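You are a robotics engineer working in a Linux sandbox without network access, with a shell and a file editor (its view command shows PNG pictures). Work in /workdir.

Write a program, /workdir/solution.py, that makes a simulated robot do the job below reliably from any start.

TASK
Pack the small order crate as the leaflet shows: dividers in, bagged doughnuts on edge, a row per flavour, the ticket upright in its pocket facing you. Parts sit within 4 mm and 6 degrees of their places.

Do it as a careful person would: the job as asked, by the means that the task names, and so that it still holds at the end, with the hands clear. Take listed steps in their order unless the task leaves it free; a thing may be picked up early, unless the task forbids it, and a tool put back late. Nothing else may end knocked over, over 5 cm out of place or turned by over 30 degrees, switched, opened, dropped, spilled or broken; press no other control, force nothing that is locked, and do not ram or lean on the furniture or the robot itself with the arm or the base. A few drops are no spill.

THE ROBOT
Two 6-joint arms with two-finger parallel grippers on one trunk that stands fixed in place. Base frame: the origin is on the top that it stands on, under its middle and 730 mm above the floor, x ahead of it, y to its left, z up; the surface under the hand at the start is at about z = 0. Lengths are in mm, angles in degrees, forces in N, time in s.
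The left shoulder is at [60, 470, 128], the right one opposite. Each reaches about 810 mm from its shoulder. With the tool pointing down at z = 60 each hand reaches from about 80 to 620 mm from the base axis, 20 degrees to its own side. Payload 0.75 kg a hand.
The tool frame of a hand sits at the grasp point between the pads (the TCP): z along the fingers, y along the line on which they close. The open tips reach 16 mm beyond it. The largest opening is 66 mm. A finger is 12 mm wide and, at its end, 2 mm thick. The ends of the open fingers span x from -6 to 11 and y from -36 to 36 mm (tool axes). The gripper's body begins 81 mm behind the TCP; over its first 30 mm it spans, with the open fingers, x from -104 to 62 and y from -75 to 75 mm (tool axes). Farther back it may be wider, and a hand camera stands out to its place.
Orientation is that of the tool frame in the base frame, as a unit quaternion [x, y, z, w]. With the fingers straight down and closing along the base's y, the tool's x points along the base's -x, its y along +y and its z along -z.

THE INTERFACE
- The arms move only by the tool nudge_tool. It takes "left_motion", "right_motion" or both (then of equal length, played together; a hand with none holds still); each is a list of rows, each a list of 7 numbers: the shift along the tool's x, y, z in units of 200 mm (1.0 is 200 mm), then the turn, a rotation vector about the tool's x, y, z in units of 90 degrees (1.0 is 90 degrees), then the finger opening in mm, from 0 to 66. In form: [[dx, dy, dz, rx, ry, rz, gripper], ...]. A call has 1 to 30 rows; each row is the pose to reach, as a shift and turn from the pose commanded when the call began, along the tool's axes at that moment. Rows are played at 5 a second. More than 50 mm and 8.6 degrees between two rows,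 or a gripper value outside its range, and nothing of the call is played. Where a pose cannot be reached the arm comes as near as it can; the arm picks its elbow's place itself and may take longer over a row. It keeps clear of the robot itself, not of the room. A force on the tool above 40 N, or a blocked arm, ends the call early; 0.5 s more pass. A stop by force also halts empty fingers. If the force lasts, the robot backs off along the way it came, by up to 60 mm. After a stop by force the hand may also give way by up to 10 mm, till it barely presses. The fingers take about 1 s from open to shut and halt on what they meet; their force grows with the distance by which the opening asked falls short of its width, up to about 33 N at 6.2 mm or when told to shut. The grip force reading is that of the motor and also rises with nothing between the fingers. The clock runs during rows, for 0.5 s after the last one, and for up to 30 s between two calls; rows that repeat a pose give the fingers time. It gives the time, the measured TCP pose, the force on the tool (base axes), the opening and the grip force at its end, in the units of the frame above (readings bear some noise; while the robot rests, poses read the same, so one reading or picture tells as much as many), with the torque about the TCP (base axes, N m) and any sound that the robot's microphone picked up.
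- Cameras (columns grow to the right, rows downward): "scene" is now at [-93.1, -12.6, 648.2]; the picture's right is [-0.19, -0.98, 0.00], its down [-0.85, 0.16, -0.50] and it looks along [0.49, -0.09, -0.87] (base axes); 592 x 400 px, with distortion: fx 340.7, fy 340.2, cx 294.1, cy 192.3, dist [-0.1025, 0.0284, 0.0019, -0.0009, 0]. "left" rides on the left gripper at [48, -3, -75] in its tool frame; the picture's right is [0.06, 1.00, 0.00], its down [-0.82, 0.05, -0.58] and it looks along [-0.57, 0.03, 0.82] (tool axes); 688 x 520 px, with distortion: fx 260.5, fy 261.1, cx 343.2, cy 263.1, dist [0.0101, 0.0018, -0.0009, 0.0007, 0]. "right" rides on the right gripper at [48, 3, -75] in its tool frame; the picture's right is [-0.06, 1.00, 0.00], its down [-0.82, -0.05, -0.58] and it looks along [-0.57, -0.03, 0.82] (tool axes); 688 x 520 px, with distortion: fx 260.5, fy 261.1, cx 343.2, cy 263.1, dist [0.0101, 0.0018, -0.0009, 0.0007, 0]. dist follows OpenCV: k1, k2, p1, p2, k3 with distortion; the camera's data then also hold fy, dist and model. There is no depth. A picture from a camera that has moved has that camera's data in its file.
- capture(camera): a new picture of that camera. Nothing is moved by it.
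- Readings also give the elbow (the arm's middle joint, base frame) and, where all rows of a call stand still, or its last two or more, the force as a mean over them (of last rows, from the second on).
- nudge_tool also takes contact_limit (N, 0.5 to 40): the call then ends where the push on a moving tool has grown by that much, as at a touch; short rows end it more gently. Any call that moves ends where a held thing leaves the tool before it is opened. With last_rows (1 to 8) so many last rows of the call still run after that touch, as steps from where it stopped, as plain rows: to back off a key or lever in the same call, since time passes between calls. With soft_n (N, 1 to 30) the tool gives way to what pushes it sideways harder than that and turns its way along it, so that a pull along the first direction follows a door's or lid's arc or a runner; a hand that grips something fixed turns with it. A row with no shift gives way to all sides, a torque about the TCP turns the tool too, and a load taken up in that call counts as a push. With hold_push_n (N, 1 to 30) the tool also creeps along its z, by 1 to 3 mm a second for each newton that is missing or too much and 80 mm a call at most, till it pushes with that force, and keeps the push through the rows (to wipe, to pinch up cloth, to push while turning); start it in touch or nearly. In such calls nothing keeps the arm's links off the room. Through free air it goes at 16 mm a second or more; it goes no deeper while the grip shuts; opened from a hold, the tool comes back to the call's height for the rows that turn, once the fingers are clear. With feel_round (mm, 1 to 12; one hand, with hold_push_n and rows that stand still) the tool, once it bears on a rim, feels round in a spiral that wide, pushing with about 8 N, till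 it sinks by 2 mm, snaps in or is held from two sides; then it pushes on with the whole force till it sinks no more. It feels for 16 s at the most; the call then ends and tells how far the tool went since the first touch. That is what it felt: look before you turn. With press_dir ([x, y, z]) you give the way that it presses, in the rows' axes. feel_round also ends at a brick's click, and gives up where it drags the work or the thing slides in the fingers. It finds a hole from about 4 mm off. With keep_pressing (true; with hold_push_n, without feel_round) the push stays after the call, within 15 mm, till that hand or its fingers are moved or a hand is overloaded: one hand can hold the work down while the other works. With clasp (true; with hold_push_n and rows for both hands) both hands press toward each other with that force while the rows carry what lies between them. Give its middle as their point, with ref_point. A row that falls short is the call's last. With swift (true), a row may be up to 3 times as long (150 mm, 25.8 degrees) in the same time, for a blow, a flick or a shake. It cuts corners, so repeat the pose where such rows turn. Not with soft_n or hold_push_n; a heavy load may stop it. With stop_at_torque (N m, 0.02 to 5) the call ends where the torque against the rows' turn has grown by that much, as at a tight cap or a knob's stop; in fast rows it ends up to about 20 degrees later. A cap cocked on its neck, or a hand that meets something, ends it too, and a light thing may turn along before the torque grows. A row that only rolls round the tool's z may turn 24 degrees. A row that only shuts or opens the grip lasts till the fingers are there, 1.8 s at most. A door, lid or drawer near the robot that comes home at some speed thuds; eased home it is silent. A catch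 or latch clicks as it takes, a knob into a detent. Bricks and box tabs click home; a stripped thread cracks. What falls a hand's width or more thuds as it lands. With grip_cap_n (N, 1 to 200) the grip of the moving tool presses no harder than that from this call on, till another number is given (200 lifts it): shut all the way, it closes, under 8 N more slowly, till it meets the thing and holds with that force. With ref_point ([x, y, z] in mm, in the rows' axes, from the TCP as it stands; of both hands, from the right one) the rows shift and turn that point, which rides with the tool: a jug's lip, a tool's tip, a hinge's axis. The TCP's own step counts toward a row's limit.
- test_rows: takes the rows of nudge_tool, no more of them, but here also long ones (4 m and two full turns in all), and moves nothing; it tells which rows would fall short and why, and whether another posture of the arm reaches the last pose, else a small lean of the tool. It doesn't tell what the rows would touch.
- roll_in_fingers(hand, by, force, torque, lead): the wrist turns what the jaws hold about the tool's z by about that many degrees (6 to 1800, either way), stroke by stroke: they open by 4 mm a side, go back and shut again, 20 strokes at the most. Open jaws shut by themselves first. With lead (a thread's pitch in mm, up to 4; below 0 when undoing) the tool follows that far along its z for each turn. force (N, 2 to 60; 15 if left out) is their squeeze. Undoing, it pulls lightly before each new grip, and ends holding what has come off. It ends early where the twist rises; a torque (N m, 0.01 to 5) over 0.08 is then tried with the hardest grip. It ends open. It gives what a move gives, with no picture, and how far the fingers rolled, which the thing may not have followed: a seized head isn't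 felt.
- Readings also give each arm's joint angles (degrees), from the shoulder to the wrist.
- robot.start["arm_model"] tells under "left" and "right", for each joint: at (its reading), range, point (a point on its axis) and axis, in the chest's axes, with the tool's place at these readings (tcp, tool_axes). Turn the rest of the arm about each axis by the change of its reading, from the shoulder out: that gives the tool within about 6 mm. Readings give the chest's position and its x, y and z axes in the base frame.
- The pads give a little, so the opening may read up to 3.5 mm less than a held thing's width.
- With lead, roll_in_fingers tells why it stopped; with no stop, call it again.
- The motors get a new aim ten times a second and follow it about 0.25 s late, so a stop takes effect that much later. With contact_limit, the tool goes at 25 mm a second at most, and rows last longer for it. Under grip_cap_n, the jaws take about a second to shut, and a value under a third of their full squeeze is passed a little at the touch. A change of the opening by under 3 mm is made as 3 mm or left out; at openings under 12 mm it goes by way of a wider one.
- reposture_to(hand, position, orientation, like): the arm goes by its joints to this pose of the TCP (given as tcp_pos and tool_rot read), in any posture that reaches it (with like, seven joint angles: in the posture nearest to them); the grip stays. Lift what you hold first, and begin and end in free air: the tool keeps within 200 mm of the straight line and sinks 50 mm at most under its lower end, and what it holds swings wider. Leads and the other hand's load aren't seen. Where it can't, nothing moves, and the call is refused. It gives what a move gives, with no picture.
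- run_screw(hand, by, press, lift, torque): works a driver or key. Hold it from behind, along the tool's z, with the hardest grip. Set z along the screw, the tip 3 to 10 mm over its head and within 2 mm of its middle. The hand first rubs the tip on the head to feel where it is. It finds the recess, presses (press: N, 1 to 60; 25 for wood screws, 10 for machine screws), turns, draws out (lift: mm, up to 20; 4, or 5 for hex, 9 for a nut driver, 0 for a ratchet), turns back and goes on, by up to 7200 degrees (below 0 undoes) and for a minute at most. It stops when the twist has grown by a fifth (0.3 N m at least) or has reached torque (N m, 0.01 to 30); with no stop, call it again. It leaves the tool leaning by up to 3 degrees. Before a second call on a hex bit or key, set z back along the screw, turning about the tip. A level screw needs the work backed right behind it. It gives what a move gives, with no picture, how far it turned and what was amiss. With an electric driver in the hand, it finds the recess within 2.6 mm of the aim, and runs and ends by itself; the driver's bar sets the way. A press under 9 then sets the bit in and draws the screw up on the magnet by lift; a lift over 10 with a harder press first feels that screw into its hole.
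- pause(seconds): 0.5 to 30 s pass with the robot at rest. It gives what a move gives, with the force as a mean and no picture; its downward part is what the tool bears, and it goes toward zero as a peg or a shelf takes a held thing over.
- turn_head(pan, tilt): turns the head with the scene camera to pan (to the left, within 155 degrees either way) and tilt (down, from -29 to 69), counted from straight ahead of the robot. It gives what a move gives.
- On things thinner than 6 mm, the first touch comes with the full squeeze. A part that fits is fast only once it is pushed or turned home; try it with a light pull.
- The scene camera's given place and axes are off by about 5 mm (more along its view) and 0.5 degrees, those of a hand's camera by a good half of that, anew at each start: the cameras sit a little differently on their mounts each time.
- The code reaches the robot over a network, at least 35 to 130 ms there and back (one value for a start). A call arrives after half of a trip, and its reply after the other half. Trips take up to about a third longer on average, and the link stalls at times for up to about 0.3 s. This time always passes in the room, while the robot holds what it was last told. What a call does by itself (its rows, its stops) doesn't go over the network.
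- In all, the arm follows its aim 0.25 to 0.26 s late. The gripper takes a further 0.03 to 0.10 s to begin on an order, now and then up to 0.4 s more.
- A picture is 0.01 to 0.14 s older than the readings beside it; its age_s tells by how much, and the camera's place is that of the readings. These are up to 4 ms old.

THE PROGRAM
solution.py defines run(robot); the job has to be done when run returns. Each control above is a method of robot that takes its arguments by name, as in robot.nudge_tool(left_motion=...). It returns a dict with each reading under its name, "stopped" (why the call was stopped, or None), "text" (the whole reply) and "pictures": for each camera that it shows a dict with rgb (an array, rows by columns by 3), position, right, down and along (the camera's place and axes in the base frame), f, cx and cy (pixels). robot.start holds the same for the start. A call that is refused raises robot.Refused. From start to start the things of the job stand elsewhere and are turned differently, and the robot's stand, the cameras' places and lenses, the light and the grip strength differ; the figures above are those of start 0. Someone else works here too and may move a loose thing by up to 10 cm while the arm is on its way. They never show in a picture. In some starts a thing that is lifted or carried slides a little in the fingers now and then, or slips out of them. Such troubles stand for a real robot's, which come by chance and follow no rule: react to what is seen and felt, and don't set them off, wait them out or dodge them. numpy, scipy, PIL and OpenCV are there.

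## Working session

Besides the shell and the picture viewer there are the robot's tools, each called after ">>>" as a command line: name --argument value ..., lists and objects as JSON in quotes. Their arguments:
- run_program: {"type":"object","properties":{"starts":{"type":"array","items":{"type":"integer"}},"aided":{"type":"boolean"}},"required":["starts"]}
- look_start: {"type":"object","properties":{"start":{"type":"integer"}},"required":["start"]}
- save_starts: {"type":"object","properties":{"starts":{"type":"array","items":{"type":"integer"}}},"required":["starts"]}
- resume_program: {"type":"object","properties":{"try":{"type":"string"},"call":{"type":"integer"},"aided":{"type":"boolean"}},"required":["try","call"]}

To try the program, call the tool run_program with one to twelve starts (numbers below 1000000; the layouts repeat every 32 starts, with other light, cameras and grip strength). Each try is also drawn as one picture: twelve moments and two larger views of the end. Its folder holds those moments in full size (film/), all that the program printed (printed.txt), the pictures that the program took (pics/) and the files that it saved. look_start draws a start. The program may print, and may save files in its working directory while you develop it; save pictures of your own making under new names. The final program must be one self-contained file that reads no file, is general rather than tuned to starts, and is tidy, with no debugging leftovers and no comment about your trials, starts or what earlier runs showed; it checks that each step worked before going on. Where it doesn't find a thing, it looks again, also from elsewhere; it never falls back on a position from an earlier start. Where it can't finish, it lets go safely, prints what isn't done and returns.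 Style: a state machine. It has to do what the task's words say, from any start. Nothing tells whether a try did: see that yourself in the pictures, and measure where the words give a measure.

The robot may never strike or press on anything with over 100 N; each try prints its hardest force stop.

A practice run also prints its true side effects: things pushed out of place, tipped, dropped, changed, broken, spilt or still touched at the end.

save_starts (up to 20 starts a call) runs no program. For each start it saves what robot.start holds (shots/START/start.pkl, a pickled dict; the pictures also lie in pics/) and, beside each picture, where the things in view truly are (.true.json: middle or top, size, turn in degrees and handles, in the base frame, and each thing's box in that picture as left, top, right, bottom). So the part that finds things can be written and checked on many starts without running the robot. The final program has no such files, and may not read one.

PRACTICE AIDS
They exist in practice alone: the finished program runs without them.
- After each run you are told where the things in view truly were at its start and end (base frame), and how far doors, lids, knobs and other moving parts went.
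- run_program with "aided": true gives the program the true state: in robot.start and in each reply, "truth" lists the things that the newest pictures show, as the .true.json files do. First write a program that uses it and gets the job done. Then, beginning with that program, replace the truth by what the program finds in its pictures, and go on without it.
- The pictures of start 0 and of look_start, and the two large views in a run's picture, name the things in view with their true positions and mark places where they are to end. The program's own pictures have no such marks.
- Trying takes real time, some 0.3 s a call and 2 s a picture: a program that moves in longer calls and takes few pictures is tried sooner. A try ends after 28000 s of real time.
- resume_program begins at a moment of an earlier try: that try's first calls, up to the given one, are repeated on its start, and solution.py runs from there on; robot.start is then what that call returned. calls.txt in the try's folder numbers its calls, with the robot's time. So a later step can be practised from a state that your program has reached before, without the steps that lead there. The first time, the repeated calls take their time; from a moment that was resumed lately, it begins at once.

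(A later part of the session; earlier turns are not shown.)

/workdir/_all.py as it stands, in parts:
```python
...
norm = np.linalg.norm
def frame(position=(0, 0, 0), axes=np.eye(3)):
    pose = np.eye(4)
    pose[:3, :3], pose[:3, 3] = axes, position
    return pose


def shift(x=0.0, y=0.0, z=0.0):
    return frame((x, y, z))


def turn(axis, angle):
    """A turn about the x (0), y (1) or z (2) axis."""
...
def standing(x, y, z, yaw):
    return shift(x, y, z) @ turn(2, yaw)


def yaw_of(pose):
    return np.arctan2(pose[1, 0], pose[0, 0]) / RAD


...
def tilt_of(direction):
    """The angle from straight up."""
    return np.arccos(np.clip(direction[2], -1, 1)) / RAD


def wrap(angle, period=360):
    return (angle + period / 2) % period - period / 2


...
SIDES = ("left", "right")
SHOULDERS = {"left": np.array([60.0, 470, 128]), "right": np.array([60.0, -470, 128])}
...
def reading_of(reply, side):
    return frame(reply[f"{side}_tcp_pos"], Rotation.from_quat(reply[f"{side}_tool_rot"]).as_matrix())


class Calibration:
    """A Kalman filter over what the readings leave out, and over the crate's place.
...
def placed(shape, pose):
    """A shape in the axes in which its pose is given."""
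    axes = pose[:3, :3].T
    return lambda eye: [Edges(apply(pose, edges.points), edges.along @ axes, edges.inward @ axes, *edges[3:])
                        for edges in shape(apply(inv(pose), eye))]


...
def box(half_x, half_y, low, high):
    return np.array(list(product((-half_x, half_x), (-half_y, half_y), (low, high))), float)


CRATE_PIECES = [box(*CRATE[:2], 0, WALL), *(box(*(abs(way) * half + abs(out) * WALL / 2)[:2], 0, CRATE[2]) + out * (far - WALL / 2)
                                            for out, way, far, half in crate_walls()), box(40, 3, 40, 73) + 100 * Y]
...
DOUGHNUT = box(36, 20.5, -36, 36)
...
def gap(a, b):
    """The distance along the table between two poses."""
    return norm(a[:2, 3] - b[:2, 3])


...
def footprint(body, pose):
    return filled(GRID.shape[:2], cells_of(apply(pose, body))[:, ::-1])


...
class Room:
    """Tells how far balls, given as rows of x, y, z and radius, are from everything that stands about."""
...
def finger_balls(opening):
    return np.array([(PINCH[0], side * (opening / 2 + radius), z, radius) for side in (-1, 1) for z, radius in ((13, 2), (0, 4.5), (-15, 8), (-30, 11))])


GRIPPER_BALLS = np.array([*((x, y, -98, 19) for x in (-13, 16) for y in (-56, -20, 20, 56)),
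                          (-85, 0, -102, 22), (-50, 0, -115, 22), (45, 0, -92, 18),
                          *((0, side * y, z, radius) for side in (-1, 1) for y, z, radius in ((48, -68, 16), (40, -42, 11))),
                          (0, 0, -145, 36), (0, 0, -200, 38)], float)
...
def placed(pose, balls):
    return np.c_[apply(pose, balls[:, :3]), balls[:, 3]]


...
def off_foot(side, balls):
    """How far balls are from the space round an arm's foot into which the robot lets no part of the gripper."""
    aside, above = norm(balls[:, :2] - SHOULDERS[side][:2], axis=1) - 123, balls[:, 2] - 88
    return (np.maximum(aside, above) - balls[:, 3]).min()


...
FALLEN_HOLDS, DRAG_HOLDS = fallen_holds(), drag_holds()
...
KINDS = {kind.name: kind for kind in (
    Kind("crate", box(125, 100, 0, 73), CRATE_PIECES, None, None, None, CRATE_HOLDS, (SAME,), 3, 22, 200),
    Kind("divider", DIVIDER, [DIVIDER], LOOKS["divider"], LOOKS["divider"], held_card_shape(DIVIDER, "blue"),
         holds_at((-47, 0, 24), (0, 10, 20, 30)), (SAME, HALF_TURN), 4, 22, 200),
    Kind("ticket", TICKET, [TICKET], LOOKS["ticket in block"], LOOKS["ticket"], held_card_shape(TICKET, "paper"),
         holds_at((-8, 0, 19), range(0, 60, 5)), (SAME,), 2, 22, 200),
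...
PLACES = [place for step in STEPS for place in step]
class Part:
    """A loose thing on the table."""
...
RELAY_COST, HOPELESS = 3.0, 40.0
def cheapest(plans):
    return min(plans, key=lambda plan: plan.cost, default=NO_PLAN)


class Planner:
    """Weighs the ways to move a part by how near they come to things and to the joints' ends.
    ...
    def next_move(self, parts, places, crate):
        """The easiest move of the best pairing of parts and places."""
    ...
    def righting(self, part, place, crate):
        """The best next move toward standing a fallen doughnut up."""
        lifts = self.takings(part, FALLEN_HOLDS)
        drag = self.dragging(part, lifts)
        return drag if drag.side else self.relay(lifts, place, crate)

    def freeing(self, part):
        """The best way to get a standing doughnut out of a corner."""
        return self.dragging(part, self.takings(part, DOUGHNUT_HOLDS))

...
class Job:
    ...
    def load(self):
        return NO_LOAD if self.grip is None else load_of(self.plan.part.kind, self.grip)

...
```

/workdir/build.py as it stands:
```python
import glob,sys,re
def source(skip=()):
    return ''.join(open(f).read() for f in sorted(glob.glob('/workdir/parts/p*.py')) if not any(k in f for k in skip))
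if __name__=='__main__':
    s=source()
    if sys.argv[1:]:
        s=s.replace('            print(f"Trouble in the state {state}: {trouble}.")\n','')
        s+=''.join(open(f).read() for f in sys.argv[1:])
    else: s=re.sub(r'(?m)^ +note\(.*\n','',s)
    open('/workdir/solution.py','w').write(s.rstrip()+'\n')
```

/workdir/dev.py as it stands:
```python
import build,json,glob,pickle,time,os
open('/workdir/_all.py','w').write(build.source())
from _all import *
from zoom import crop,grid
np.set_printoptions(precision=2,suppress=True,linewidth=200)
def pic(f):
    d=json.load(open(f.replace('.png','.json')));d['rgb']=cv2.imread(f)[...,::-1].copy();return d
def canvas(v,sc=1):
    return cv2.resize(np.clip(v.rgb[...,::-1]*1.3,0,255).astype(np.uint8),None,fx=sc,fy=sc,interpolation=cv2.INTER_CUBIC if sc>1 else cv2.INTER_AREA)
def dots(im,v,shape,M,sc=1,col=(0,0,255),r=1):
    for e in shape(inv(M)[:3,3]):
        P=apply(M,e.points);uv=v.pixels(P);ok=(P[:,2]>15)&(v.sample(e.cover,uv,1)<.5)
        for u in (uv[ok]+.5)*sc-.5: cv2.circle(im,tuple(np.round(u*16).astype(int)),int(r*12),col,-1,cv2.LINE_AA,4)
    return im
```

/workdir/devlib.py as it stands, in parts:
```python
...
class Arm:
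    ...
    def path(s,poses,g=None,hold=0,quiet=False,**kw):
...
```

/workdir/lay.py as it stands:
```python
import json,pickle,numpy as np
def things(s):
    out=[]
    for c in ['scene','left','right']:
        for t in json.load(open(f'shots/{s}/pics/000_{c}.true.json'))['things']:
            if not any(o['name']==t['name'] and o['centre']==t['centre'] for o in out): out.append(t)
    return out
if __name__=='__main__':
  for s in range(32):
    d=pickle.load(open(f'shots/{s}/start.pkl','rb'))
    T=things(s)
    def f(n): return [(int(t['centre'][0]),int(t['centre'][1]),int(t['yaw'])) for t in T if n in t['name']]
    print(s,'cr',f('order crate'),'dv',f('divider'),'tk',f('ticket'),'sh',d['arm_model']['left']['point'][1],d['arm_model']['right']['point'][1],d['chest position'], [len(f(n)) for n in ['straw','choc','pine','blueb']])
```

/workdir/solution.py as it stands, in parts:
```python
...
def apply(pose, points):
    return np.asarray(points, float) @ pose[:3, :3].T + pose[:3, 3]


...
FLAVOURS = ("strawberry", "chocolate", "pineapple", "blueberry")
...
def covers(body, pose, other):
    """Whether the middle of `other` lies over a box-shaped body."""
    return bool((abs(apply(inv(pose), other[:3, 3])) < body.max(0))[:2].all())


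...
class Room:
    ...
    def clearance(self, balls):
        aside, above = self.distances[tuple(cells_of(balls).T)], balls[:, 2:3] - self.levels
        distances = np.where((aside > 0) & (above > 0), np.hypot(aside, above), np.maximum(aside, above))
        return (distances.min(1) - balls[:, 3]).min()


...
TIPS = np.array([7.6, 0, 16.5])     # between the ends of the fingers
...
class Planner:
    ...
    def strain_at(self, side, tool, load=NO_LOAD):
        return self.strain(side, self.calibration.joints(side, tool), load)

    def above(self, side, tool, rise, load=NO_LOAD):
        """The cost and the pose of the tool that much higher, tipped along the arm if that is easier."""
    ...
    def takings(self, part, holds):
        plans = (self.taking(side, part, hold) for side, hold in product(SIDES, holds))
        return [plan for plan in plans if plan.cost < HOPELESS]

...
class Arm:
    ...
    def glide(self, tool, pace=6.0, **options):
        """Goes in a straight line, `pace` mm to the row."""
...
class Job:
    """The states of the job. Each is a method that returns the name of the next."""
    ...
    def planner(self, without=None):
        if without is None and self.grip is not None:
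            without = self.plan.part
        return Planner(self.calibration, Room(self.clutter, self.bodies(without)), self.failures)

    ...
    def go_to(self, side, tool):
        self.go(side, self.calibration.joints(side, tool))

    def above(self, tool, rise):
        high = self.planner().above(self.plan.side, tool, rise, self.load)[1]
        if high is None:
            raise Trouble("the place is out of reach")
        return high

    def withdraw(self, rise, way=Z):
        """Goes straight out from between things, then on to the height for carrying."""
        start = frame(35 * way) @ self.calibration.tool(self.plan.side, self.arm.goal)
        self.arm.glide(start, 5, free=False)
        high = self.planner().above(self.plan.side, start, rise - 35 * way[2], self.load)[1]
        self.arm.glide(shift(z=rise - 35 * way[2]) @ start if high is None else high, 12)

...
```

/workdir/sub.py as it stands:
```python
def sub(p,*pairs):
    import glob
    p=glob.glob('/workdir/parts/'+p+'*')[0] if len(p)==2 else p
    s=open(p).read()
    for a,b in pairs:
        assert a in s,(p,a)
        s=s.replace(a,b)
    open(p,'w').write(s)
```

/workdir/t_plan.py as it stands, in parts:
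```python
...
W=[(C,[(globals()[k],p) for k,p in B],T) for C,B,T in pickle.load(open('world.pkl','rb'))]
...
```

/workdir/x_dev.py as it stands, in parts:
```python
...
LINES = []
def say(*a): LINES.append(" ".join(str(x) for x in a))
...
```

```bash
cd /workdir && export OMP_NUM_THREADS=1 OPENBLAS_NUM_THREADS=1 && python - <<'E'
from sub import sub
sub('p6',('''    aside, above = norm(balls[:, :2] - SHOULDERS[side][:2], axis=1) - 123, balls[:, 2] - 88
    return (np.maximum(aside, above) - balls[:, 3]).min()
''','''    return (off_edge(norm(balls[:, :2] - SHOULDERS[side][:2], axis=1) - 115, balls[:, 2] - 80) - balls[:, 3]).min()
'''),
('''        distances = np.where((aside > 0) & (above > 0), np.hypot(aside, above), np.maximum(aside, above))
        return (distances.min(1) - balls[:, 3]).min()

''','''        return (off_edge(aside, above).min(1) - balls[:, 3]).min()


def off_edge(aside, above):
    """The distance from a block, given how far a point is beside it and above it."""
    return np.where((aside > 0) & (above > 0), np.hypot(aside, above), np.maximum(aside, above))

'''),
('placed(read, gripper)), 6, -16) ** 2','placed(read, gripper)), 3, -9) ** 2'))
E
python - <<'E'
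from t_n import *
o=[]
for d in sorted(glob.glob('runs/0[1-4]*')):
    if not os.path.exists(d+'/log.pkl'): continue
    try: L=pickle.load(open(d+'/log.pkl','rb'))
    except Exception: continue
    best=99
    for l in L:
        if l[0]=='call' and len(l)>4 and l[2]=='nudge_tool':
            r=l[4]
            for s in SIDES:
                T=reading_of(r,s)
                if gap(T,frame(SHOULDERS[s]))<220: best=min(best,off_foot(s,placed(T,np.r_[GRIPPER_BALLS,finger_balls(r[s+'_grip_width'])])))
    if best<12: o.append((round(best,1),d[5:]))
print(sorted(o))
E
python t_plan.py 0 3 9 17 23 28 29 20 26 13| cut -c1-200
```

```text
[(np.float64(-1.7), '034_start29'), (np.float64(-1.4), '039_start29'), (np.float64(-0.5), '013_start3'), (np.float64(-0.2), '015_start0'), (np.float64(-0.2), '039_start28'), (np.float64(4.7), '028_start48'), (np.float64(6.2), '029_start16'), (np.float64(6.7), '035_start8'), (np.float64(9.1), '017_start2'), (np.float64(9.7), '026_start15'), (np.float64(11.1), '016_start18'), (np.float64(11.8), '029_start8')]
 0* | r0 r0 | l0 l0 r0 | l10 l-12 r20 | r0 r20 l30 | l25 2s
 3* | r0 r0 | r0 l10 l20 | r20 l30 r10t> r0 | r0 r0 r0 | l45 2s
 9* | r0 r0 | l0 r0 l0 | r10 r0 r0t> r0 | r0 r-24 l0> r-12 | l30 3s
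17* | r0 r0 | l0 l0 l0 | l0 r0 l10t>(4) l10 | r0 l20 r30 | l15 2s
23* | r0 r0 | r0 r0 r0t> r0 | r0 r0 r20 | r0 r0 r10t>(3) r0 | r40 4s
28 | r0 r0 | r0 r0 r-12 | r0 l0> r20 l0> r20 | r0 r0 r0t>(17)@102,-335 r0 | r30 4s
29 | r0 r0 | l0 r0 l0t> l10 | r0 r0 l-12 | r0 r0 l30 | l35 2s
20* | r0 r0 | l0 l0 r0 | r0 l10 l10 | r0 r0 l30 | l20(14)@174,348 2s
26 | r0 r0 | l0 r0 l10 | l20 l20 r20 | r0 r30 l0> r0 | l35(7)@211,354 2s
13 | r0 r0 | l0 r0 l-12 | r0 r0 l-24(10)@467,111 | r0 r0 l0> r10 | l40 2s
```

```bash
cd /workdir && export OMP_NUM_THREADS=1 OPENBLAS_NUM_THREADS=1 && python - <<'E'
from sub import sub
sub('p6',('placed(read, gripper)), 3, -9) ** 2','placed(read, gripper)), 1, -12) ** 2'),('shift(z=DOUGHNUT[-1, 2]), 12)','shift(z=DOUGHNUT[-1, 2]), 18)'))
E
cat > t_near.py <<'E'
from t_plan import *
def trial(seed):
    rnd=np.random.default_rng(seed);s=seed%32;C,B,T=W[s]
    crate=[standing(*t['centre'][:2],0,t['yaw']) for t in T if 'order crate' in t['name']][0]
    side=SIDES[rnd.integers(2)];a=rnd.uniform(-10,110)*(1 if side=='right' else -1);r=rnd.uniform(132,175);flat=seed%2
    pose=frame(SHOULDERS[side]*(1,1,0))@turn(2,a)@shift(r+15*flat,0,21 if flat else 36)@turn(2,rnd.uniform(0,180))@turn(0,90*flat)
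    room=Room(C,B+[(q,crate) for q in CRATE_PIECES])
    if room.heights[footprint(box(30,15,-30,30),pose)].max()>0: return ''
    part=Part(KINDS['chocolate'],pose);o='%d %s a%.0f r%.0f yaw%.0f %s'%(seed,side[0],a,r+15*flat,wrap(yaw_of(pose)-a,180),'flat' if flat else 'up');t0=time.time()
    P=Planner(Calibration({}),room,[])
    for _ in range(4):
        if part.fallen: plan=P.righting(part,PLACES[6],crate)
        else:
            plan=P.next_move([part],[PLACES[6]],crate)
            if plan.cost>18: plan=cheapest([plan,P.freeing(part)])
        if plan.side is None or plan.cost>HOPELESS: o+=' NONE';break
        o+=' | %s %s %.1f steep %.0f by %.0f'%(plan.side[0],plan.hold.state,plan.cost,tilt_of(-(part.pose@plan.hold.tool)[:3,2]),gap(part.pose,plan.goal))
        if plan.hold.state!='drag': break
        part.pose=plan.goal
    return o+' %.0fs'%(time.time()-t0)
if __name__=='__main__':
    with Pool(2) as p: print('\n'.join(l for l in p.map(trial,range(int(sys.argv[1]),int(sys.argv[2])),1) if l))
E
python t_near.py 0 70
```

```text
6 l a-31 r148 yaw67 up | l grasp 1.0 steep 30 by 488 0s
7 r a98 r180 yaw41 flat | r scoop 4.0 steep 20 by 79 0s
13 r a93 r182 yaw47 flat | r scoop 4.9 steep 20 by 159 1s
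14 l a-33 r162 yaw-25 up | l grasp 0.0 steep 0 by 401 0s
15 r a88 r162 yaw8 flat | r scoop 4.5 steep 20 by 118 1s
19 r a101 r159 yaw11 flat | r scoop 4.7 steep 20 by 135 1s
20 r a45 r137 yaw-86 up | r drag 6.9 steep 42 by 20 | r grasp 3.9 steep 30 by 287 3s
24 l a-39 r157 yaw-89 up | l grasp 2.9 steep 30 by 382 0s
25 r a-10 r156 yaw66 flat | r scoop 6.1 steep 20 by 189 1s
28 r a96 r165 yaw6 up | r grasp 0.0 steep 0 by 318 0s
31 r a-2 r176 yaw85 flat | r scoop 5.1 steep 20 by 315 1s
33 r a58 r186 yaw46 flat | r scoop 5.3 steep 20 by 192 1s
35 l a-45 r187 yaw-10 flat | l scoop 6.8 steep 20 by 249 1s
36 l a-38 r170 yaw73 up | l grasp 0.7 steep 0 by 245 1s
38 l a-20 r163 yaw-66 up | l grasp 0.5 steep 20 by 500 0s
40 r a73 r173 yaw11 up | r grasp 0.5 steep 12 by 301 0s
44 r a21 r149 yaw-6 up | r grasp 0.5 steep 12 by 407 0s
45 r a53 r180 yaw-34 flat | r scoop 4.5 steep 20 by 51 1s
46 r a-1 r144 yaw-68 up | r grasp 2.3 steep 31 by 386 0s
47 l a-80 r167 yaw19 flat | l scoop 4.1 steep 20 by 77 1s
48 l a-61 r154 yaw-55 up | l grasp 0.2 steep 12 by 419 0s
49 l a-61 r164 yaw-68 flat | l scoop 5.4 steep 20 by 211 0s
50 r a90 r156 yaw-5 up | r grasp 0.0 steep 0 by 222 0s
51 l a-27 r158 yaw40 flat | l scoop 5.2 steep 20 by 260 1s
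53 r a76 r161 yaw-12 flat | r scoop 6.3 steep 20 by 192 1s
54 l a-52 r135 yaw-76 up | l drag 6.7 steep 42 by 40 | l grasp 0.3 steep 20 by 431 2s
56 l a8 r174 yaw-50 up | l grasp 0.0 steep 0 by 504 0s
61 l a-83 r176 yaw-52 flat | l scoop 4.1 steep 20 by 67 1s
62 l a-80 r166 yaw52 up | l grasp 0.7 steep 30 by 485 0s
63 l a-109 r155 yaw-89 flat | l scoop 8.7 steep 20 by 427 1s
68 l a-92 r161 yaw-67 up | l grasp 0.8 steep 12 by 175 1s
69 l a-53 r184 yaw-48 flat | l scoop 4.8 steep 20 by 273 1s
```

```bash
cd /workdir && export OMP_NUM_THREADS=1 OPENBLAS_NUM_THREADS=1 && python - <<'E'
from sub import sub
sub('p6',('''        first, bound = cheapest(self.takings(part, DRAG_HOLDS)), cheapest(lifts).cost
''','''        on_top = [hold for hold in DRAG_HOLDS if part.pose[2, :3] @ apply(hold.tool, TIPS) > 22]
        first, bound = cheapest(self.takings(part, on_top)), cheapest(lifts).cost
'''))
E
python t_near.py 0 200 | grep "drag\|NONE"; cat > x_knock.py <<'E'
# ---- fault injection: a doughnut is knocked flat before it is fetched
RND = np.random.default_rng(int(time.time()))
_approach = Job.approach
def approach(job):
    part, hold, arm = job.plan.part, job.plan.hold, job.arm
    n = sum("KNOCKED" in l for l in LINES)
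    if part.kind.name in FLAVOURS and not part.fallen and n < 4 and not getattr(job, "just", 0) and not covers(job.crate.kind.body, job.crate.pose, part.pose):
        pl = job.planner(part); far = RND.uniform(15, 45)
        def tool(s, y, z=8): return part.pose @ shift(0, s * y, z) @ hold.tool
        ways = [s for s in (-1, 1) if pl.room.clearance(np.array([[*apply(part.pose, (0, s * (far + 25), 20)), 33], [*apply(part.pose, (0, -s * 30, 30)), 6]])) > 0
                and all(pl.strain_at(arm.side, tool(s, y, z)) < 6 for y, z in ((-32, 8), (far, 8), (far, 70)))]
        ontray = [s for s in ways if pl.room.clearance(np.array([[*apply(part.pose, (0, s * 45, 0))[:2], 20, 25]])) < -12]
        if ways and RND.random() < (1 if ontray else 0.3):
            s = RND.choice(ontray or ways); arm.opening = 3
            job.go_to(arm.side, job.above(tool(s, -32), 70)); arm.glide(tool(s, -32), 8); arm.glide(tool(s, -8, 12), 4, free=False); arm.glide(tool(s, far, 20), 5, free=False); job.withdraw(70)
            say("KNOCKED", part.pose[:3, 3]); job.just = 1
    return _approach(job)
Job.approach = approach
_check = Job.check
def check(job):
    job.just = 0
    return _check(job)
Job.check = check
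E
python build.py x_dev.py x_knock.py; python -c "import ast;ast.parse(open('solution.py').read())"; python -m pyflakes solution.py 2>/dev/null | head
```

```text
20 r a45 r137 yaw-86 up | r drag 19.8 steep 20 by 40 | r grasp 0.1 steep 10 by 264 2s
54 l a-52 r135 yaw-76 up | l drag 19.5 steep 0 by 40 | l grasp 0.3 steep 20 by 431 2s
97 l a-42 r169 yaw-4 flat | l drag 6.6 steep 0 by 20 | l scoop 4.8 steep 20 by 222 1s
152 r a21 r134 yaw-83 up | r drag 19.8 steep 20 by 40 | r grasp 0.1 steep 10 by 393 2s
157 l a-93 r164 yaw35 flat | l drag 6.9 steep 0 by 40 | l scoop 4.2 steep 20 by 79 1s
198 l a-89 r136 yaw-77 up | l drag 19.4 steep 0 by 40 | l grasp 0.5 steep 20 by 477 2s
```

>>> run_program --starts '[12,21,23,28]' --aided true

```text
start 12: the program ran to its end; ended at 65 s after 25 calls; force stops 0; side effects: none; picture: runs/042_start12/film.png
truly, at the start (base frame, mm): small order crate middle [301.0, -22.0, 37.0], turned -86.0 degrees; sealed strawberry doughnut middle [488.0, 402.0, 36.0], turned -144.0 degrees; sealed strawberry doughnut middle [39.0, 241.0, 36.0], turned -72.0 degrees; sealed strawberry doughnut middle [397.0, -208.0, 36.0], turned 99.0 degrees; sealed chocolate doughnut middle [-8.0, 95.0, 36.0], turned 8.0 degrees; sealed chocolate doughnut middle [335.0, 185.0, 40.0], turned -90.0 degrees; sealed chocolate doughnut middle [221.0, -309.0, 40.0], turned -90.0 degrees; sealed pineapple doughnut middle [451.0, 276.0, 36.0], turned -125.0 degrees; sealed pineapple doughnut middle [110.0, -30.0, 36.0], turned 118.0 degrees; sealed pineapple doughnut middle [112.0, -218.0, 36.0], turned -71.0 degrees; crate divider middle [322.0, -435.0, 46.0], turned -58.0 degrees; crate divider middle [343.0, -469.0, 46.0], turned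 -58.0 degrees; order ticket middle [247.0, 392.0, 39.0], turned -107.0 degrees; sealed blueberry doughnut middle [278.0, 185.0, 40.0], turned -90.0 degrees; sealed blueberry doughnut middle [335.0, -309.0, 40.0], turned -90.0 degrees; ribbed steel tray middle [278.0, -267.0, 8.0], turned -90.0 degrees
truly, at the end (base frame, mm): small order crate middle [301.0, -22.0, 37.0], turned -86.0 degrees; sealed strawberry doughnut middle [397.0, -208.0, 36.0], turned 99.0 degrees; sealed chocolate doughnut middle [-8.0, 95.0, 36.0], turned 8.0 degrees; sealed chocolate doughnut middle [335.0, 185.0, 40.0], turned -90.0 degrees; sealed chocolate doughnut middle [221.0, -309.0, 40.0], turned -90.0 degrees; sealed pineapple doughnut middle [451.0, 276.0, 36.0], turned -125.0 degrees; sealed pineapple doughnut middle [110.0, -30.0, 36.0], turned 118.0 degrees; sealed pineapple doughnut middle [112.0, -218.0, 36.0], turned -71.0 degrees; crate divider middle [322.0, -435.0, 46.0], turned -58.0 degrees; crate divider middle [343.0, -469.0, 46.0], turned -58.0 degrees; order ticket middle [247.0, 392.0, 39.0], turned -107.0 degrees; sealed blueberry doughnut middle [278.0, 185.0, 40.0], turned -90.0 degrees; leaflet middle [559.0, -46.0, 133.0], turned -86.0 degrees; ribbed steel tray middle [278.0, 227.0, 8.0], turned -90.0 degrees; divider holder middle [333.0, -452.0, 13.0], turned -58.0 degrees; sealed blueberry doughnut middle [335.0, -309.0, 40.0], turned -90.0 degrees
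^^^^^^^^^^^^^^^^^^^^^^^^^^^^^^^^^^^^^^^^^^^^^^^
  File "solution.py", line 933, in placed
    return np.c_[apply(pose, balls[:, :3]), balls[:, 3]]
                 ~~~~~^^^^^^^^^^^^^^^^^^^^
  File "solution.py", line 67, in apply
    return np.asarray(points, float) @ pose[:3, :3].T + pose[:3, 3]
                                       ~~~~^^^^^^^^
TypeError: 'function' object is not subscriptable

455.0/28 372.0/28 269.0/14 288.5/5 276.8/5 231.3/4 210.6/4 204.2/4 157.7/24 207.4/24 260.1/24 435.6/21
cpu 29

start 21: the program ran to its end; ended at 66 s after 25 calls; force stops 0; side effects: none; picture: runs/042_start21/film.png
truly, at the start (base frame, mm): small order crate middle [280.0, -26.0, 37.0], turned -167.0 degrees; sealed strawberry doughnut middle [403.0, 230.0, 36.0], turned 101.0 degrees; sealed strawberry doughnut middle [41.0, 172.0, 36.0], turned 1.0 degrees; sealed strawberry doughnut middle [147.0, -324.0, 36.0], turned -153.0 degrees; sealed chocolate doughnut middle [221.0, 269.0, 40.0], turned -90.0 degrees; sealed chocolate doughnut middle [120.0, 322.0, 36.0], turned -156.0 degrees; sealed chocolate doughnut middle [74.0, -214.0, 36.0], turned -1.0 degrees; sealed pineapple doughnut middle [278.0, 269.0, 40.0], turned -90.0 degrees; sealed pineapple doughnut middle [272.0, -218.0, 40.0], turned -94.0 degrees; sealed pineapple doughnut middle [324.0, -305.0, 40.0], turned -94.0 degrees; crate divider middle [415.0, -430.0, 46.0], turned -125.0 degrees; crate divider middle [392.0, -463.0, 46.0], turned -125.0 degrees; order ticket middle [333.0, 382.0, 39.0], turned -74.0 degrees; sealed blueberry doughnut middle [278.0, 185.0, 40.0], turned -90.0 degrees; leaflet middle [558.0, -5.0, 133.0], turned -88.0 degrees; ribbed steel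 tray middle [278.0, 227.0, 8.0], turned -90.0 degrees
truly, at the end (base frame, mm): small order crate middle [280.0, -26.0, 37.0], turned -167.0 degrees; sealed strawberry doughnut middle [403.0, 230.0, 36.0], turned 101.0 degrees; sealed strawberry doughnut middle [41.0, 172.0, 36.0], turned 1.0 degrees; sealed strawberry doughnut middle [147.0, -324.0, 36.0], turned -153.0 degrees; sealed chocolate doughnut middle [221.0, 269.0, 40.0], turned -90.0 degrees; sealed chocolate doughnut middle [120.0, 322.0, 36.0], turned -156.0 degrees; sealed chocolate doughnut middle [74.0, -214.0, 36.0], turned -1.0 degrees; sealed pineapple doughnut middle [278.0, 269.0, 40.0], turned -90.0 degrees; sealed pineapple doughnut middle [272.0, -218.0, 40.0], turned -94.0 degrees; sealed pineapple doughnut middle [324.0, -305.0, 40.0], turned -94.0 degrees; crate divider middle [415.0, -430.0, 46.0], turned -125.0 degrees; crate divider middle [392.0, -463.0, 46.0], turned -125.0 degrees; order ticket middle [333.0, 382.0, 39.0], turned -74.0 degrees; sealed blueberry doughnut middle [278.0, 185.0, 40.0], turned -90.0 degrees; leaflet middle [558.0, -5.0, 133.0], turned -88.0 degrees; ribbed steel tray middle [278.0, 227.0, 8.0], turned -90.0 degrees
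^^^^^^^^^^^^^^^^^^^^^^^^^^^^^^^^^^^^^^^^^^^^^^^
  File "solution.py", line 933, in placed
    return np.c_[apply(pose, balls[:, :3]), balls[:, 3]]
                 ~~~~~^^^^^^^^^^^^^^^^^^^^
  File "solution.py", line 67, in apply
    return np.asarray(points, float) @ pose[:3, :3].T + pose[:3, 3]
                                       ~~~~^^^^^^^^
TypeError: 'function' object is not subscriptable

427.5/42 435.4/42 186.9/88 237.8/88 291.0/88 240.4/77 280.6/14 256.9/14 247.9/73 191.5/73 135.6/73 503.3/93
cpu 31

start 23: the program ran to its end; ended at 58 s after 24 calls; force stops 0; side effects: none; picture: runs/042_start23/film.png
truly, at the start (base frame, mm): small order crate middle [180.0, -279.0, 37.0], turned -17.0 degrees; sealed strawberry doughnut middle [409.0, -247.0, 36.0], turned 42.0 degrees; sealed strawberry doughnut middle [504.0, -53.0, 36.0], turned -76.0 degrees; sealed strawberry doughnut middle [365.0, -479.0, 40.0], turned -85.0 degrees; sealed chocolate doughnut middle [180.0, 141.0, 36.0], turned 109.0 degrees; sealed chocolate doughnut middle [108.0, -84.0, 36.0], turned -33.0 degrees; sealed chocolate doughnut middle [315.0, -567.0, 40.0], turned -85.0 degrees; sealed pineapple doughnut middle [418.0, -168.0, 36.0], turned -173.0 degrees; sealed pineapple doughnut middle [423.0, -354.0, 36.0], turned -162.0 degrees; sealed pineapple doughnut middle [199.0, -515.0, 36.0], turned 56.0 degrees; crate divider middle [237.0, -689.0, 46.0], turned -87.0 degrees; crate divider middle [239.0, -729.0, 46.0], turned -87.0 degrees; order ticket middle [308.0, 183.0, 39.0], turned -81.0 degrees; sealed blueberry doughnut middle [429.0, -558.0, 40.0], turned -85.0 degrees; pump barrel middle [448.0, 380.0, 38.0], turned -90.0 degrees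; ribbed steel tray middle [369.0, -521.0, 8.0], turned -85.0 degrees
truly, at the end (base frame, mm): small order crate middle [180.0, -279.0, 37.0], turned -17.0 degrees; sealed strawberry doughnut middle [409.0, -247.0, 36.0], turned 42.0 degrees; sealed strawberry doughnut middle [504.0, -53.0, 36.0], turned -76.0 degrees; sealed strawberry doughnut middle [365.0, -479.0, 40.0], turned -85.0 degrees; sealed chocolate doughnut middle [180.0, 141.0, 36.0], turned 109.0 degrees; sealed chocolate doughnut middle [108.0, -84.0, 36.0], turned -33.0 degrees; sealed chocolate doughnut middle [315.0, -567.0, 40.0], turned -85.0 degrees; sealed pineapple doughnut middle [418.0, -168.0, 36.0], turned -173.0 degrees; sealed pineapple doughnut middle [423.0, -354.0, 36.0], turned -162.0 degrees; sealed pineapple doughnut middle [199.0, -515.0, 36.0], turned 56.0 degrees; crate divider middle [237.0, -689.0, 46.0], turned -87.0 degrees; crate divider middle [239.0, -729.0, 46.0], turned -87.0 degrees; order ticket middle [308.0, 183.0, 39.0], turned -81.0 degrees; sealed blueberry doughnut middle [328.0, -65.0, 40.0], turned -90.0 degrees; ribbed steel tray middle [328.0, -23.0, 8.0], turned -90.0 degrees; sealed blueberry doughnut middle [429.0, -558.0, 40.0], turned -85.0 degrees
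^^^^^^^^^^^^^^^^^^^^^^^^^^^^^^^^^^^^^^^^^^^^^^^
  File "solution.py", line 933, in placed
    return np.c_[apply(pose, balls[:, :3]), balls[:, 3]]
                 ~~~~~^^^^^^^^^^^^^^^^^^^^
  File "solution.py", line 67, in apply
    return np.asarray(points, float) @ pose[:3, :3].T + pose[:3, 3]
                                       ~~~~^^^^^^^^
TypeError: 'function' object is not subscriptable

430.1/70 395.0/70 327.5/68 309.6/59 296.0/59 258.6/16 210.7/16 168.5/16 159.7/73 171.4/35 165.9/24 386.4/64
cpu 29

start 28: the program ran to its end; ended at 53 s after 24 calls; force stops 0; side effects: none; picture: runs/042_start28/film.png
truly, at the start (base frame, mm): small order crate middle [359.0, -281.0, 37.0], turned -89.0 degrees; sealed strawberry doughnut middle [109.0, 98.0, 36.0], turned -39.0 degrees; sealed strawberry doughnut middle [129.0, -22.0, 36.0], turned 117.0 degrees; sealed strawberry doughnut middle [352.0, -480.0, 40.0], turned -85.0 degrees; sealed chocolate doughnut middle [226.0, 226.0, 36.0], turned 147.0 degrees; sealed chocolate doughnut middle [378.0, 131.0, 36.0], turned 7.0 degrees; sealed chocolate doughnut middle [163.0, -593.0, 36.0], turned -61.0 degrees; sealed pineapple doughnut middle [121.0, -211.0, 36.0], turned -97.0 degrees; sealed pineapple doughnut middle [227.0, -762.0, 36.0], turned 151.0 degrees; sealed pineapple doughnut middle [102.0, -335.0, 36.0], turned -16.0 degrees; crate divider middle [328.0, -652.0, 46.0], turned -90.0 degrees; crate divider middle [328.0, -692.0, 46.0], turned -90.0 degrees; order ticket middle [298.0, 132.0, 39.0], turned -90.0 degrees; pump barrel middle [448.0, 380.0, 38.0], turned -90.0 degrees; barrel cap middle [363.0, 380.0, 8.0], turned -90.0 degrees; filler base middle [328.0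, 565.0, 31.0], turned -90.0 degrees
truly, at the end (base frame, mm): small order crate middle [359.0, -281.0, 37.0], turned -89.0 degrees; sealed strawberry doughnut middle [109.0, 98.0, 36.0], turned -39.0 degrees; sealed strawberry doughnut middle [129.0, -22.0, 36.0], turned 117.0 degrees; sealed strawberry doughnut middle [352.0, -480.0, 40.0], turned -85.0 degrees; sealed chocolate doughnut middle [226.0, 226.0, 36.0], turned 147.0 degrees; sealed chocolate doughnut middle [378.0, 131.0, 36.0], turned 7.0 degrees; sealed chocolate doughnut middle [163.0, -593.0, 36.0], turned -61.0 degrees; sealed pineapple doughnut middle [121.0, -211.0, 36.0], turned -97.0 degrees; sealed pineapple doughnut middle [227.0, -762.0, 36.0], turned 151.0 degrees; sealed pineapple doughnut middle [102.0, -335.0, 36.0], turned -16.0 degrees; crate divider middle [328.0, -652.0, 46.0], turned -90.0 degrees; crate divider middle [328.0, -692.0, 46.0], turned -90.0 degrees; order ticket middle [298.0, 132.0, 39.0], turned -90.0 degrees; sealed blueberry doughnut middle [328.0, -65.0, 40.0], turned -90.0 degrees; ribbed steel tray middle [328.0, -23.0, 8.0], turned -90.0 degrees; sealed blueberry doughnut middle [416.0, -558.0, 40.0], turned -85.0 degrees
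^^^^^^^^^^^^^^^^^^^^^^^^^^^^^^^^^^^^^^^^^^^^^^^
  File "solution.py", line 933, in placed
    return np.c_[apply(pose, balls[:, :3]), balls[:, 3]]
                 ~~~~~^^^^^^^^^^^^^^^^^^^^
  File "solution.py", line 67, in apply
    return np.asarray(points, float) @ pose[:3, :3].T + pose[:3, 3]
                                       ~~~~^^^^^^^^
TypeError: 'function' object is not subscriptable

413.3/1 330.7/1 244.1/26 281.9/4 289.0/4 339.2/28 366.6/28 400.2/28 200.3/73 256.6/73 313.2/73 441.8/1
cpu 29
```

```bash
cd /workdir && export OMP_NUM_THREADS=1 OPENBLAS_NUM_THREADS=1 && grep -n "placed(" parts/p[1-5]*.py parts/p[78]*.py | cut -c1-110 | head -4; sed -i 's/\bplaced(/balls_at(/g' parts/p6*.py && python - <<'E'
from sub import sub
sub('build.py',("    s=source()\n","""    s=source()
    import ast,collections
    N=[]
    for n in ast.parse(s).body:
        if isinstance(n,(ast.FunctionDef,ast.ClassDef)):
            N.append(n.name)
            if isinstance(n,ast.ClassDef): N+=[n.name+'.'+m.name for m in n.body if isinstance(m,ast.FunctionDef)]
        elif isinstance(n,ast.Assign): N+=[x.id for t in n.targets for x in ast.walk(t) if isinstance(x,ast.Name)]
    D=[k for k,c in collections.Counter(N).items() if c>1]
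    assert not D,D
"""))
E
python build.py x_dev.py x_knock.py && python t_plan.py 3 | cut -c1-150
```

```text
parts/p3_vision.py:147:def placed(shape, pose):
parts/p4_shapes.py:132:    return [edges for side in (-1, 1) for edges in placed(divider_shape, shift(y=side *
parts/p4_shapes.py:138:        cards = [edges for pose in dividers for edges in placed(divider_shape, pose)(ey
 3* | r0 r0 | r0 l10 l20 | r20 l30 r30(4) | r0 r0 r0 | l45 1s
```

>>> run_program --starts '[12,21,23,28]' --aided true

```text
start 12: the program ran to its end; ended at 1072 s after 492 calls; force stops 0; side effects: none; picture: runs/043_start12/film.png
truly, at the start (base frame, mm): small order crate middle [301.0, -22.0, 37.0], turned -86.0 degrees; sealed strawberry doughnut middle [488.0, 402.0, 36.0], turned -144.0 degrees; sealed strawberry doughnut middle [39.0, 241.0, 36.0], turned -72.0 degrees; sealed strawberry doughnut middle [397.0, -208.0, 36.0], turned 99.0 degrees; sealed chocolate doughnut middle [-8.0, 95.0, 36.0], turned 8.0 degrees; sealed chocolate doughnut middle [335.0, 185.0, 40.0], turned -90.0 degrees; sealed chocolate doughnut middle [221.0, -309.0, 40.0], turned -90.0 degrees; sealed pineapple doughnut middle [451.0, 276.0, 36.0], turned -125.0 degrees; sealed pineapple doughnut middle [110.0, -30.0, 36.0], turned 118.0 degrees; sealed pineapple doughnut middle [112.0, -218.0, 36.0], turned -71.0 degrees; crate divider middle [322.0, -435.0, 46.0], turned -58.0 degrees; crate divider middle [343.0, -469.0, 46.0], turned -58.0 degrees; order ticket middle [247.0, 392.0, 39.0], turned -107.0 degrees; sealed blueberry doughnut middle [278.0, 185.0, 40.0], turned -90.0 degrees; sealed blueberry doughnut middle [335.0, -309.0, 40.0], turned -90.0 degrees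; ribbed steel tray middle [278.0, -267.0, 8.0], turned -90.0 degrees
truly, at the end (base frame, mm): small order crate middle [302.0, -20.0, 37.0], turned -86.0 degrees; sealed strawberry doughnut middle [293.0, 61.0, 40.0], turned 94.0 degrees; sealed strawberry doughnut middle [350.0, 66.0, 40.0], turned 94.0 degrees; sealed strawberry doughnut middle [236.0, 60.0, 40.0], turned -86.0 degrees; sealed chocolate doughnut middle [299.0, -21.0, 40.0], turned 94.0 degrees; sealed chocolate doughnut middle [242.0, -22.0, 40.0], turned 94.0 degrees; sealed chocolate doughnut middle [356.0, -17.0, 40.0], turned 93.0 degrees; sealed pineapple doughnut middle [246.0, -106.0, 40.0], turned 93.0 degrees; sealed pineapple doughnut middle [361.0, -99.0, 40.0], turned -87.0 degrees; sealed pineapple doughnut middle [305.0, -105.0, 40.0], turned 94.0 degrees; crate divider middle [301.0, -62.0, 42.0], turned -86.0 degrees; crate divider middle [297.0, 22.0, 42.0], turned -86.0 degrees; order ticket middle [396.0, -15.0, 79.0], turned -87.0 degrees; divider holder middle [332.0, -452.0, 13.0], turned -58.0 degrees; sealed blueberry doughnut middle [335.0, -309.0, 40.0], turned -90.0 degrees; ticket holder middle [246.0, 392.0, 12.0], turned -107.0 degrees
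[104] TROUBLE grasp: the strawberry is not where it was
[184] TROUBLE approach: the strawberry is not where it was
The crate is packed.
1.8/0 0.9/0 1.6/0 1.7/0 1.0/0 2.4/0 1.1/0 1.2/1 1.9/1 2.2/0 0.7/1 1.9/1
cpu 193

start 21: the program ran to its end; ended at 1360 s after 581 calls; force stops 0; side effects: none; picture: runs/043_start21/film.png
truly, at the start (base frame, mm): small order crate middle [280.0, -26.0, 37.0], turned -167.0 degrees; sealed strawberry doughnut middle [403.0, 230.0, 36.0], turned 101.0 degrees; sealed strawberry doughnut middle [41.0, 172.0, 36.0], turned 1.0 degrees; sealed strawberry doughnut middle [147.0, -324.0, 36.0], turned -153.0 degrees; sealed chocolate doughnut middle [221.0, 269.0, 40.0], turned -90.0 degrees; sealed chocolate doughnut middle [120.0, 322.0, 36.0], turned -156.0 degrees; sealed chocolate doughnut middle [74.0, -214.0, 36.0], turned -1.0 degrees; sealed pineapple doughnut middle [278.0, 269.0, 40.0], turned -90.0 degrees; sealed pineapple doughnut middle [272.0, -218.0, 40.0], turned -94.0 degrees; sealed pineapple doughnut middle [324.0, -305.0, 40.0], turned -94.0 degrees; crate divider middle [415.0, -430.0, 46.0], turned -125.0 degrees; crate divider middle [392.0, -463.0, 46.0], turned -125.0 degrees; order ticket middle [333.0, 382.0, 39.0], turned -74.0 degrees; sealed blueberry doughnut middle [278.0, 185.0, 40.0], turned -90.0 degrees; leaflet middle [558.0, -5.0, 133.0], turned -88.0 degrees; ribbed steel tray middle [278.0, 227.0, 8.0], turned -90.0 degrees
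truly, at the end (base frame, mm): small order crate middle [256.0, -14.0, 37.0], turned -90.0 degrees; sealed strawberry doughnut middle [310.0, 66.0, 40.0], turned 90.0 degrees; sealed strawberry doughnut middle [254.0, 68.0, 40.0], turned -90.0 degrees; sealed strawberry doughnut middle [194.0, 69.0, 40.0], turned 90.0 degrees; sealed chocolate doughnut middle [252.0, -16.0, 40.0], turned 89.0 degrees; sealed chocolate doughnut middle [310.0, -15.0, 40.0], turned 89.0 degrees; sealed chocolate doughnut middle [195.0, -15.0, 40.0], turned 90.0 degrees; sealed pineapple doughnut middle [196.0, -97.0, 40.0], turned -91.0 degrees; sealed pineapple doughnut middle [309.0, -96.0, 40.0], turned -91.0 degrees; sealed pineapple doughnut middle [253.0, -97.0, 40.0], turned -89.0 degrees; crate divider middle [253.0, 28.0, 42.0], turned 90.0 degrees; crate divider middle [253.0, -56.0, 42.0], turned 90.0 degrees; order ticket middle [351.0, -14.0, 79.0], turned -90.0 degrees; divider holder middle [404.0, -446.0, 13.0], turned -125.0 degrees; sealed blueberry doughnut middle [381.0, -309.0, 40.0], turned -94.0 degrees; ticket holder middle [333.0, 383.0, 12.0], turned -75.0 degrees
[112] TROUBLE approach: the strawberry is not where it was
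[221] TROUBLE approach: the strawberry is not where it was
[366] TROUBLE approach: the pineapple is not where it was
[473] TROUBLE approach: the pineapple is not where it was
The crate is packed.
1.0/0 1.0/0 1.7/0 1.9/0 3.1/0 1.3/0 2.2/1 1.3/1 0.9/1 0.9/1 1.3/1 0.1/0
cpu 269

start 23: the program ran to its end; ended at 1953 s after 834 calls; force stops 0; side effects: none; picture: runs/043_start23/film.png
truly, at the start (base frame, mm): small order crate middle [180.0, -279.0, 37.0], turned -17.0 degrees; sealed strawberry doughnut middle [409.0, -247.0, 36.0], turned 42.0 degrees; sealed strawberry doughnut middle [504.0, -53.0, 36.0], turned -76.0 degrees; sealed strawberry doughnut middle [365.0, -479.0, 40.0], turned -85.0 degrees; sealed chocolate doughnut middle [180.0, 141.0, 36.0], turned 109.0 degrees; sealed chocolate doughnut middle [108.0, -84.0, 36.0], turned -33.0 degrees; sealed chocolate doughnut middle [315.0, -567.0, 40.0], turned -85.0 degrees; sealed pineapple doughnut middle [418.0, -168.0, 36.0], turned -173.0 degrees; sealed pineapple doughnut middle [423.0, -354.0, 36.0], turned -162.0 degrees; sealed pineapple doughnut middle [199.0, -515.0, 36.0], turned 56.0 degrees; crate divider middle [237.0, -689.0, 46.0], turned -87.0 degrees; crate divider middle [239.0, -729.0, 46.0], turned -87.0 degrees; order ticket middle [308.0, 183.0, 39.0], turned -81.0 degrees; sealed blueberry doughnut middle [429.0, -558.0, 40.0], turned -85.0 degrees; pump barrel middle [448.0, 380.0, 38.0], turned -90.0 degrees; ribbed steel tray middle [369.0, -521.0, 8.0], turned -85.0 degrees
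truly, at the end (base frame, mm): small order crate middle [260.0, -251.0, 37.0], turned -91.0 degrees; sealed strawberry doughnut middle [258.0, -166.0, 40.0], turned -90.0 degrees; sealed strawberry doughnut middle [199.0, -167.0, 40.0], turned -91.0 degrees; sealed strawberry doughnut middle [315.0, -168.0, 40.0], turned 89.0 degrees; sealed chocolate doughnut middle [256.0, -250.0, 40.0], turned -91.0 degrees; sealed chocolate doughnut middle [201.0, -250.0, 40.0], turned 89.0 degrees; sealed chocolate doughnut middle [314.0, -251.0, 40.0], turned -91.0 degrees; sealed pineapple doughnut middle [200.0, -334.0, 40.0], turned 89.0 degrees; sealed pineapple doughnut middle [313.0, -335.0, 40.0], turned -91.0 degrees; sealed pineapple doughnut middle [256.0, -335.0, 40.0], turned 89.0 degrees; crate divider middle [258.0, -210.0, 42.0], turned 89.0 degrees; crate divider middle [257.0, -293.0, 42.0], turned 89.0 degrees; order ticket middle [355.0, -253.0, 79.0], turned -90.0 degrees; sealed blueberry doughnut middle [453.0, -555.0, 40.0], turned -87.0 degrees; pump barrel middle [448.0, 380.0, 38.0], turned -90.0 degrees; ribbed steel tray middle [388.0, -518.0, 8.0], turned -83.0 degrees
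[114] TROUBLE approach: the strawberry is not where it was
[275] TROUBLE approach: the chocolate is not where it was
[380] TROUBLE approach: the pineapple is not where it was
[428] TROUBLE approach: the pineapple is not where it was
[458] TROUBLE set_down: the right arm was stopped (stopped: stopped in row 10 (right hand): the held thing left th
[549] TROUBLE grasp: the fingers landed on the pineapple
[583] TROUBLE grasp: the fingers landed on the pineapple
[614] TROUBLE grasp: the fingers landed on the pineapple
[690] TROUBLE grasp: the fingers landed on the pineapple
The crate is packed.
1.2/0 1.5/0 2.1/0 2.1/1 1.2/0 1.6/0 1.3/0 1.3/0 2.3/0 1.6/0 1.2/0 0.4/1
cpu 465

start 28: the program ran to its end; ended at 1433 s after 652 calls; force stops 0; side effects: none; picture: runs/043_start28/film.png
truly, at the start (base frame, mm): small order crate middle [359.0, -281.0, 37.0], turned -89.0 degrees; sealed strawberry doughnut middle [109.0, 98.0, 36.0], turned -39.0 degrees; sealed strawberry doughnut middle [129.0, -22.0, 36.0], turned 117.0 degrees; sealed strawberry doughnut middle [352.0, -480.0, 40.0], turned -85.0 degrees; sealed chocolate doughnut middle [226.0, 226.0, 36.0], turned 147.0 degrees; sealed chocolate doughnut middle [378.0, 131.0, 36.0], turned 7.0 degrees; sealed chocolate doughnut middle [163.0, -593.0, 36.0], turned -61.0 degrees; sealed pineapple doughnut middle [121.0, -211.0, 36.0], turned -97.0 degrees; sealed pineapple doughnut middle [227.0, -762.0, 36.0], turned 151.0 degrees; sealed pineapple doughnut middle [102.0, -335.0, 36.0], turned -16.0 degrees; crate divider middle [328.0, -652.0, 46.0], turned -90.0 degrees; crate divider middle [328.0, -692.0, 46.0], turned -90.0 degrees; order ticket middle [298.0, 132.0, 39.0], turned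 -90.0 degrees; pump barrel middle [448.0, 380.0, 38.0], turned -90.0 degrees; barrel cap middle [363.0, 380.0, 8.0], turned -90.0 degrees; filler base middle [328.0, 565.0, 31.0], turned -90.0 degrees
truly, at the end (base frame, mm): small order crate middle [362.0, -282.0, 37.0], turned -90.0 degrees; sealed strawberry doughnut middle [359.0, -197.0, 40.0], turned -89.0 degrees; sealed strawberry doughnut middle [302.0, -200.0, 40.0], turned -91.0 degrees; sealed strawberry doughnut middle [417.0, -198.0, 40.0], turned -89.0 degrees; sealed chocolate doughnut middle [361.0, -280.0, 40.0], turned -90.0 degrees; sealed chocolate doughnut middle [303.0, -281.0, 40.0], turned -89.0 degrees; sealed chocolate doughnut middle [417.0, -281.0, 40.0], turned 91.0 degrees; sealed pineapple doughnut middle [303.0, -366.0, 40.0], turned 89.0 degrees; sealed pineapple doughnut middle [419.0, -365.0, 40.0], turned -90.0 degrees; sealed pineapple doughnut middle [360.0, -364.0, 40.0], turned 90.0 degrees; crate divider middle [359.0, -323.0, 42.0], turned -90.0 degrees; crate divider middle [359.0, -240.0, 42.0], turned -90.0 degrees; order ticket middle [457.0, -280.0, 79.0], turned -90.0 degrees; sealed blueberry doughnut middle [426.0, -560.0, 40.0], turned -87.0 degrees; pump barrel middle [448.0, 380.0, 38.0], turned -90.0 degrees; ribbed steel tray middle [367.0, -521.0, 8.0], turned -87.0 degrees
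[115] TROUBLE approach: the strawberry is not where it was
[194] TROUBLE approach: the strawberry is not where it was
[292] TROUBLE approach: the chocolate is not where it was
[344] TROUBLE approach: the chocolate is not where it was
The crate is packed.
1.0/0 1.0/0 1.3/1 2.2/1 1.9/1 1.9/1 3.3/0 1.9/1 1.9/1 1.9/0 3.6/0 2.0/0
cpu 260
```

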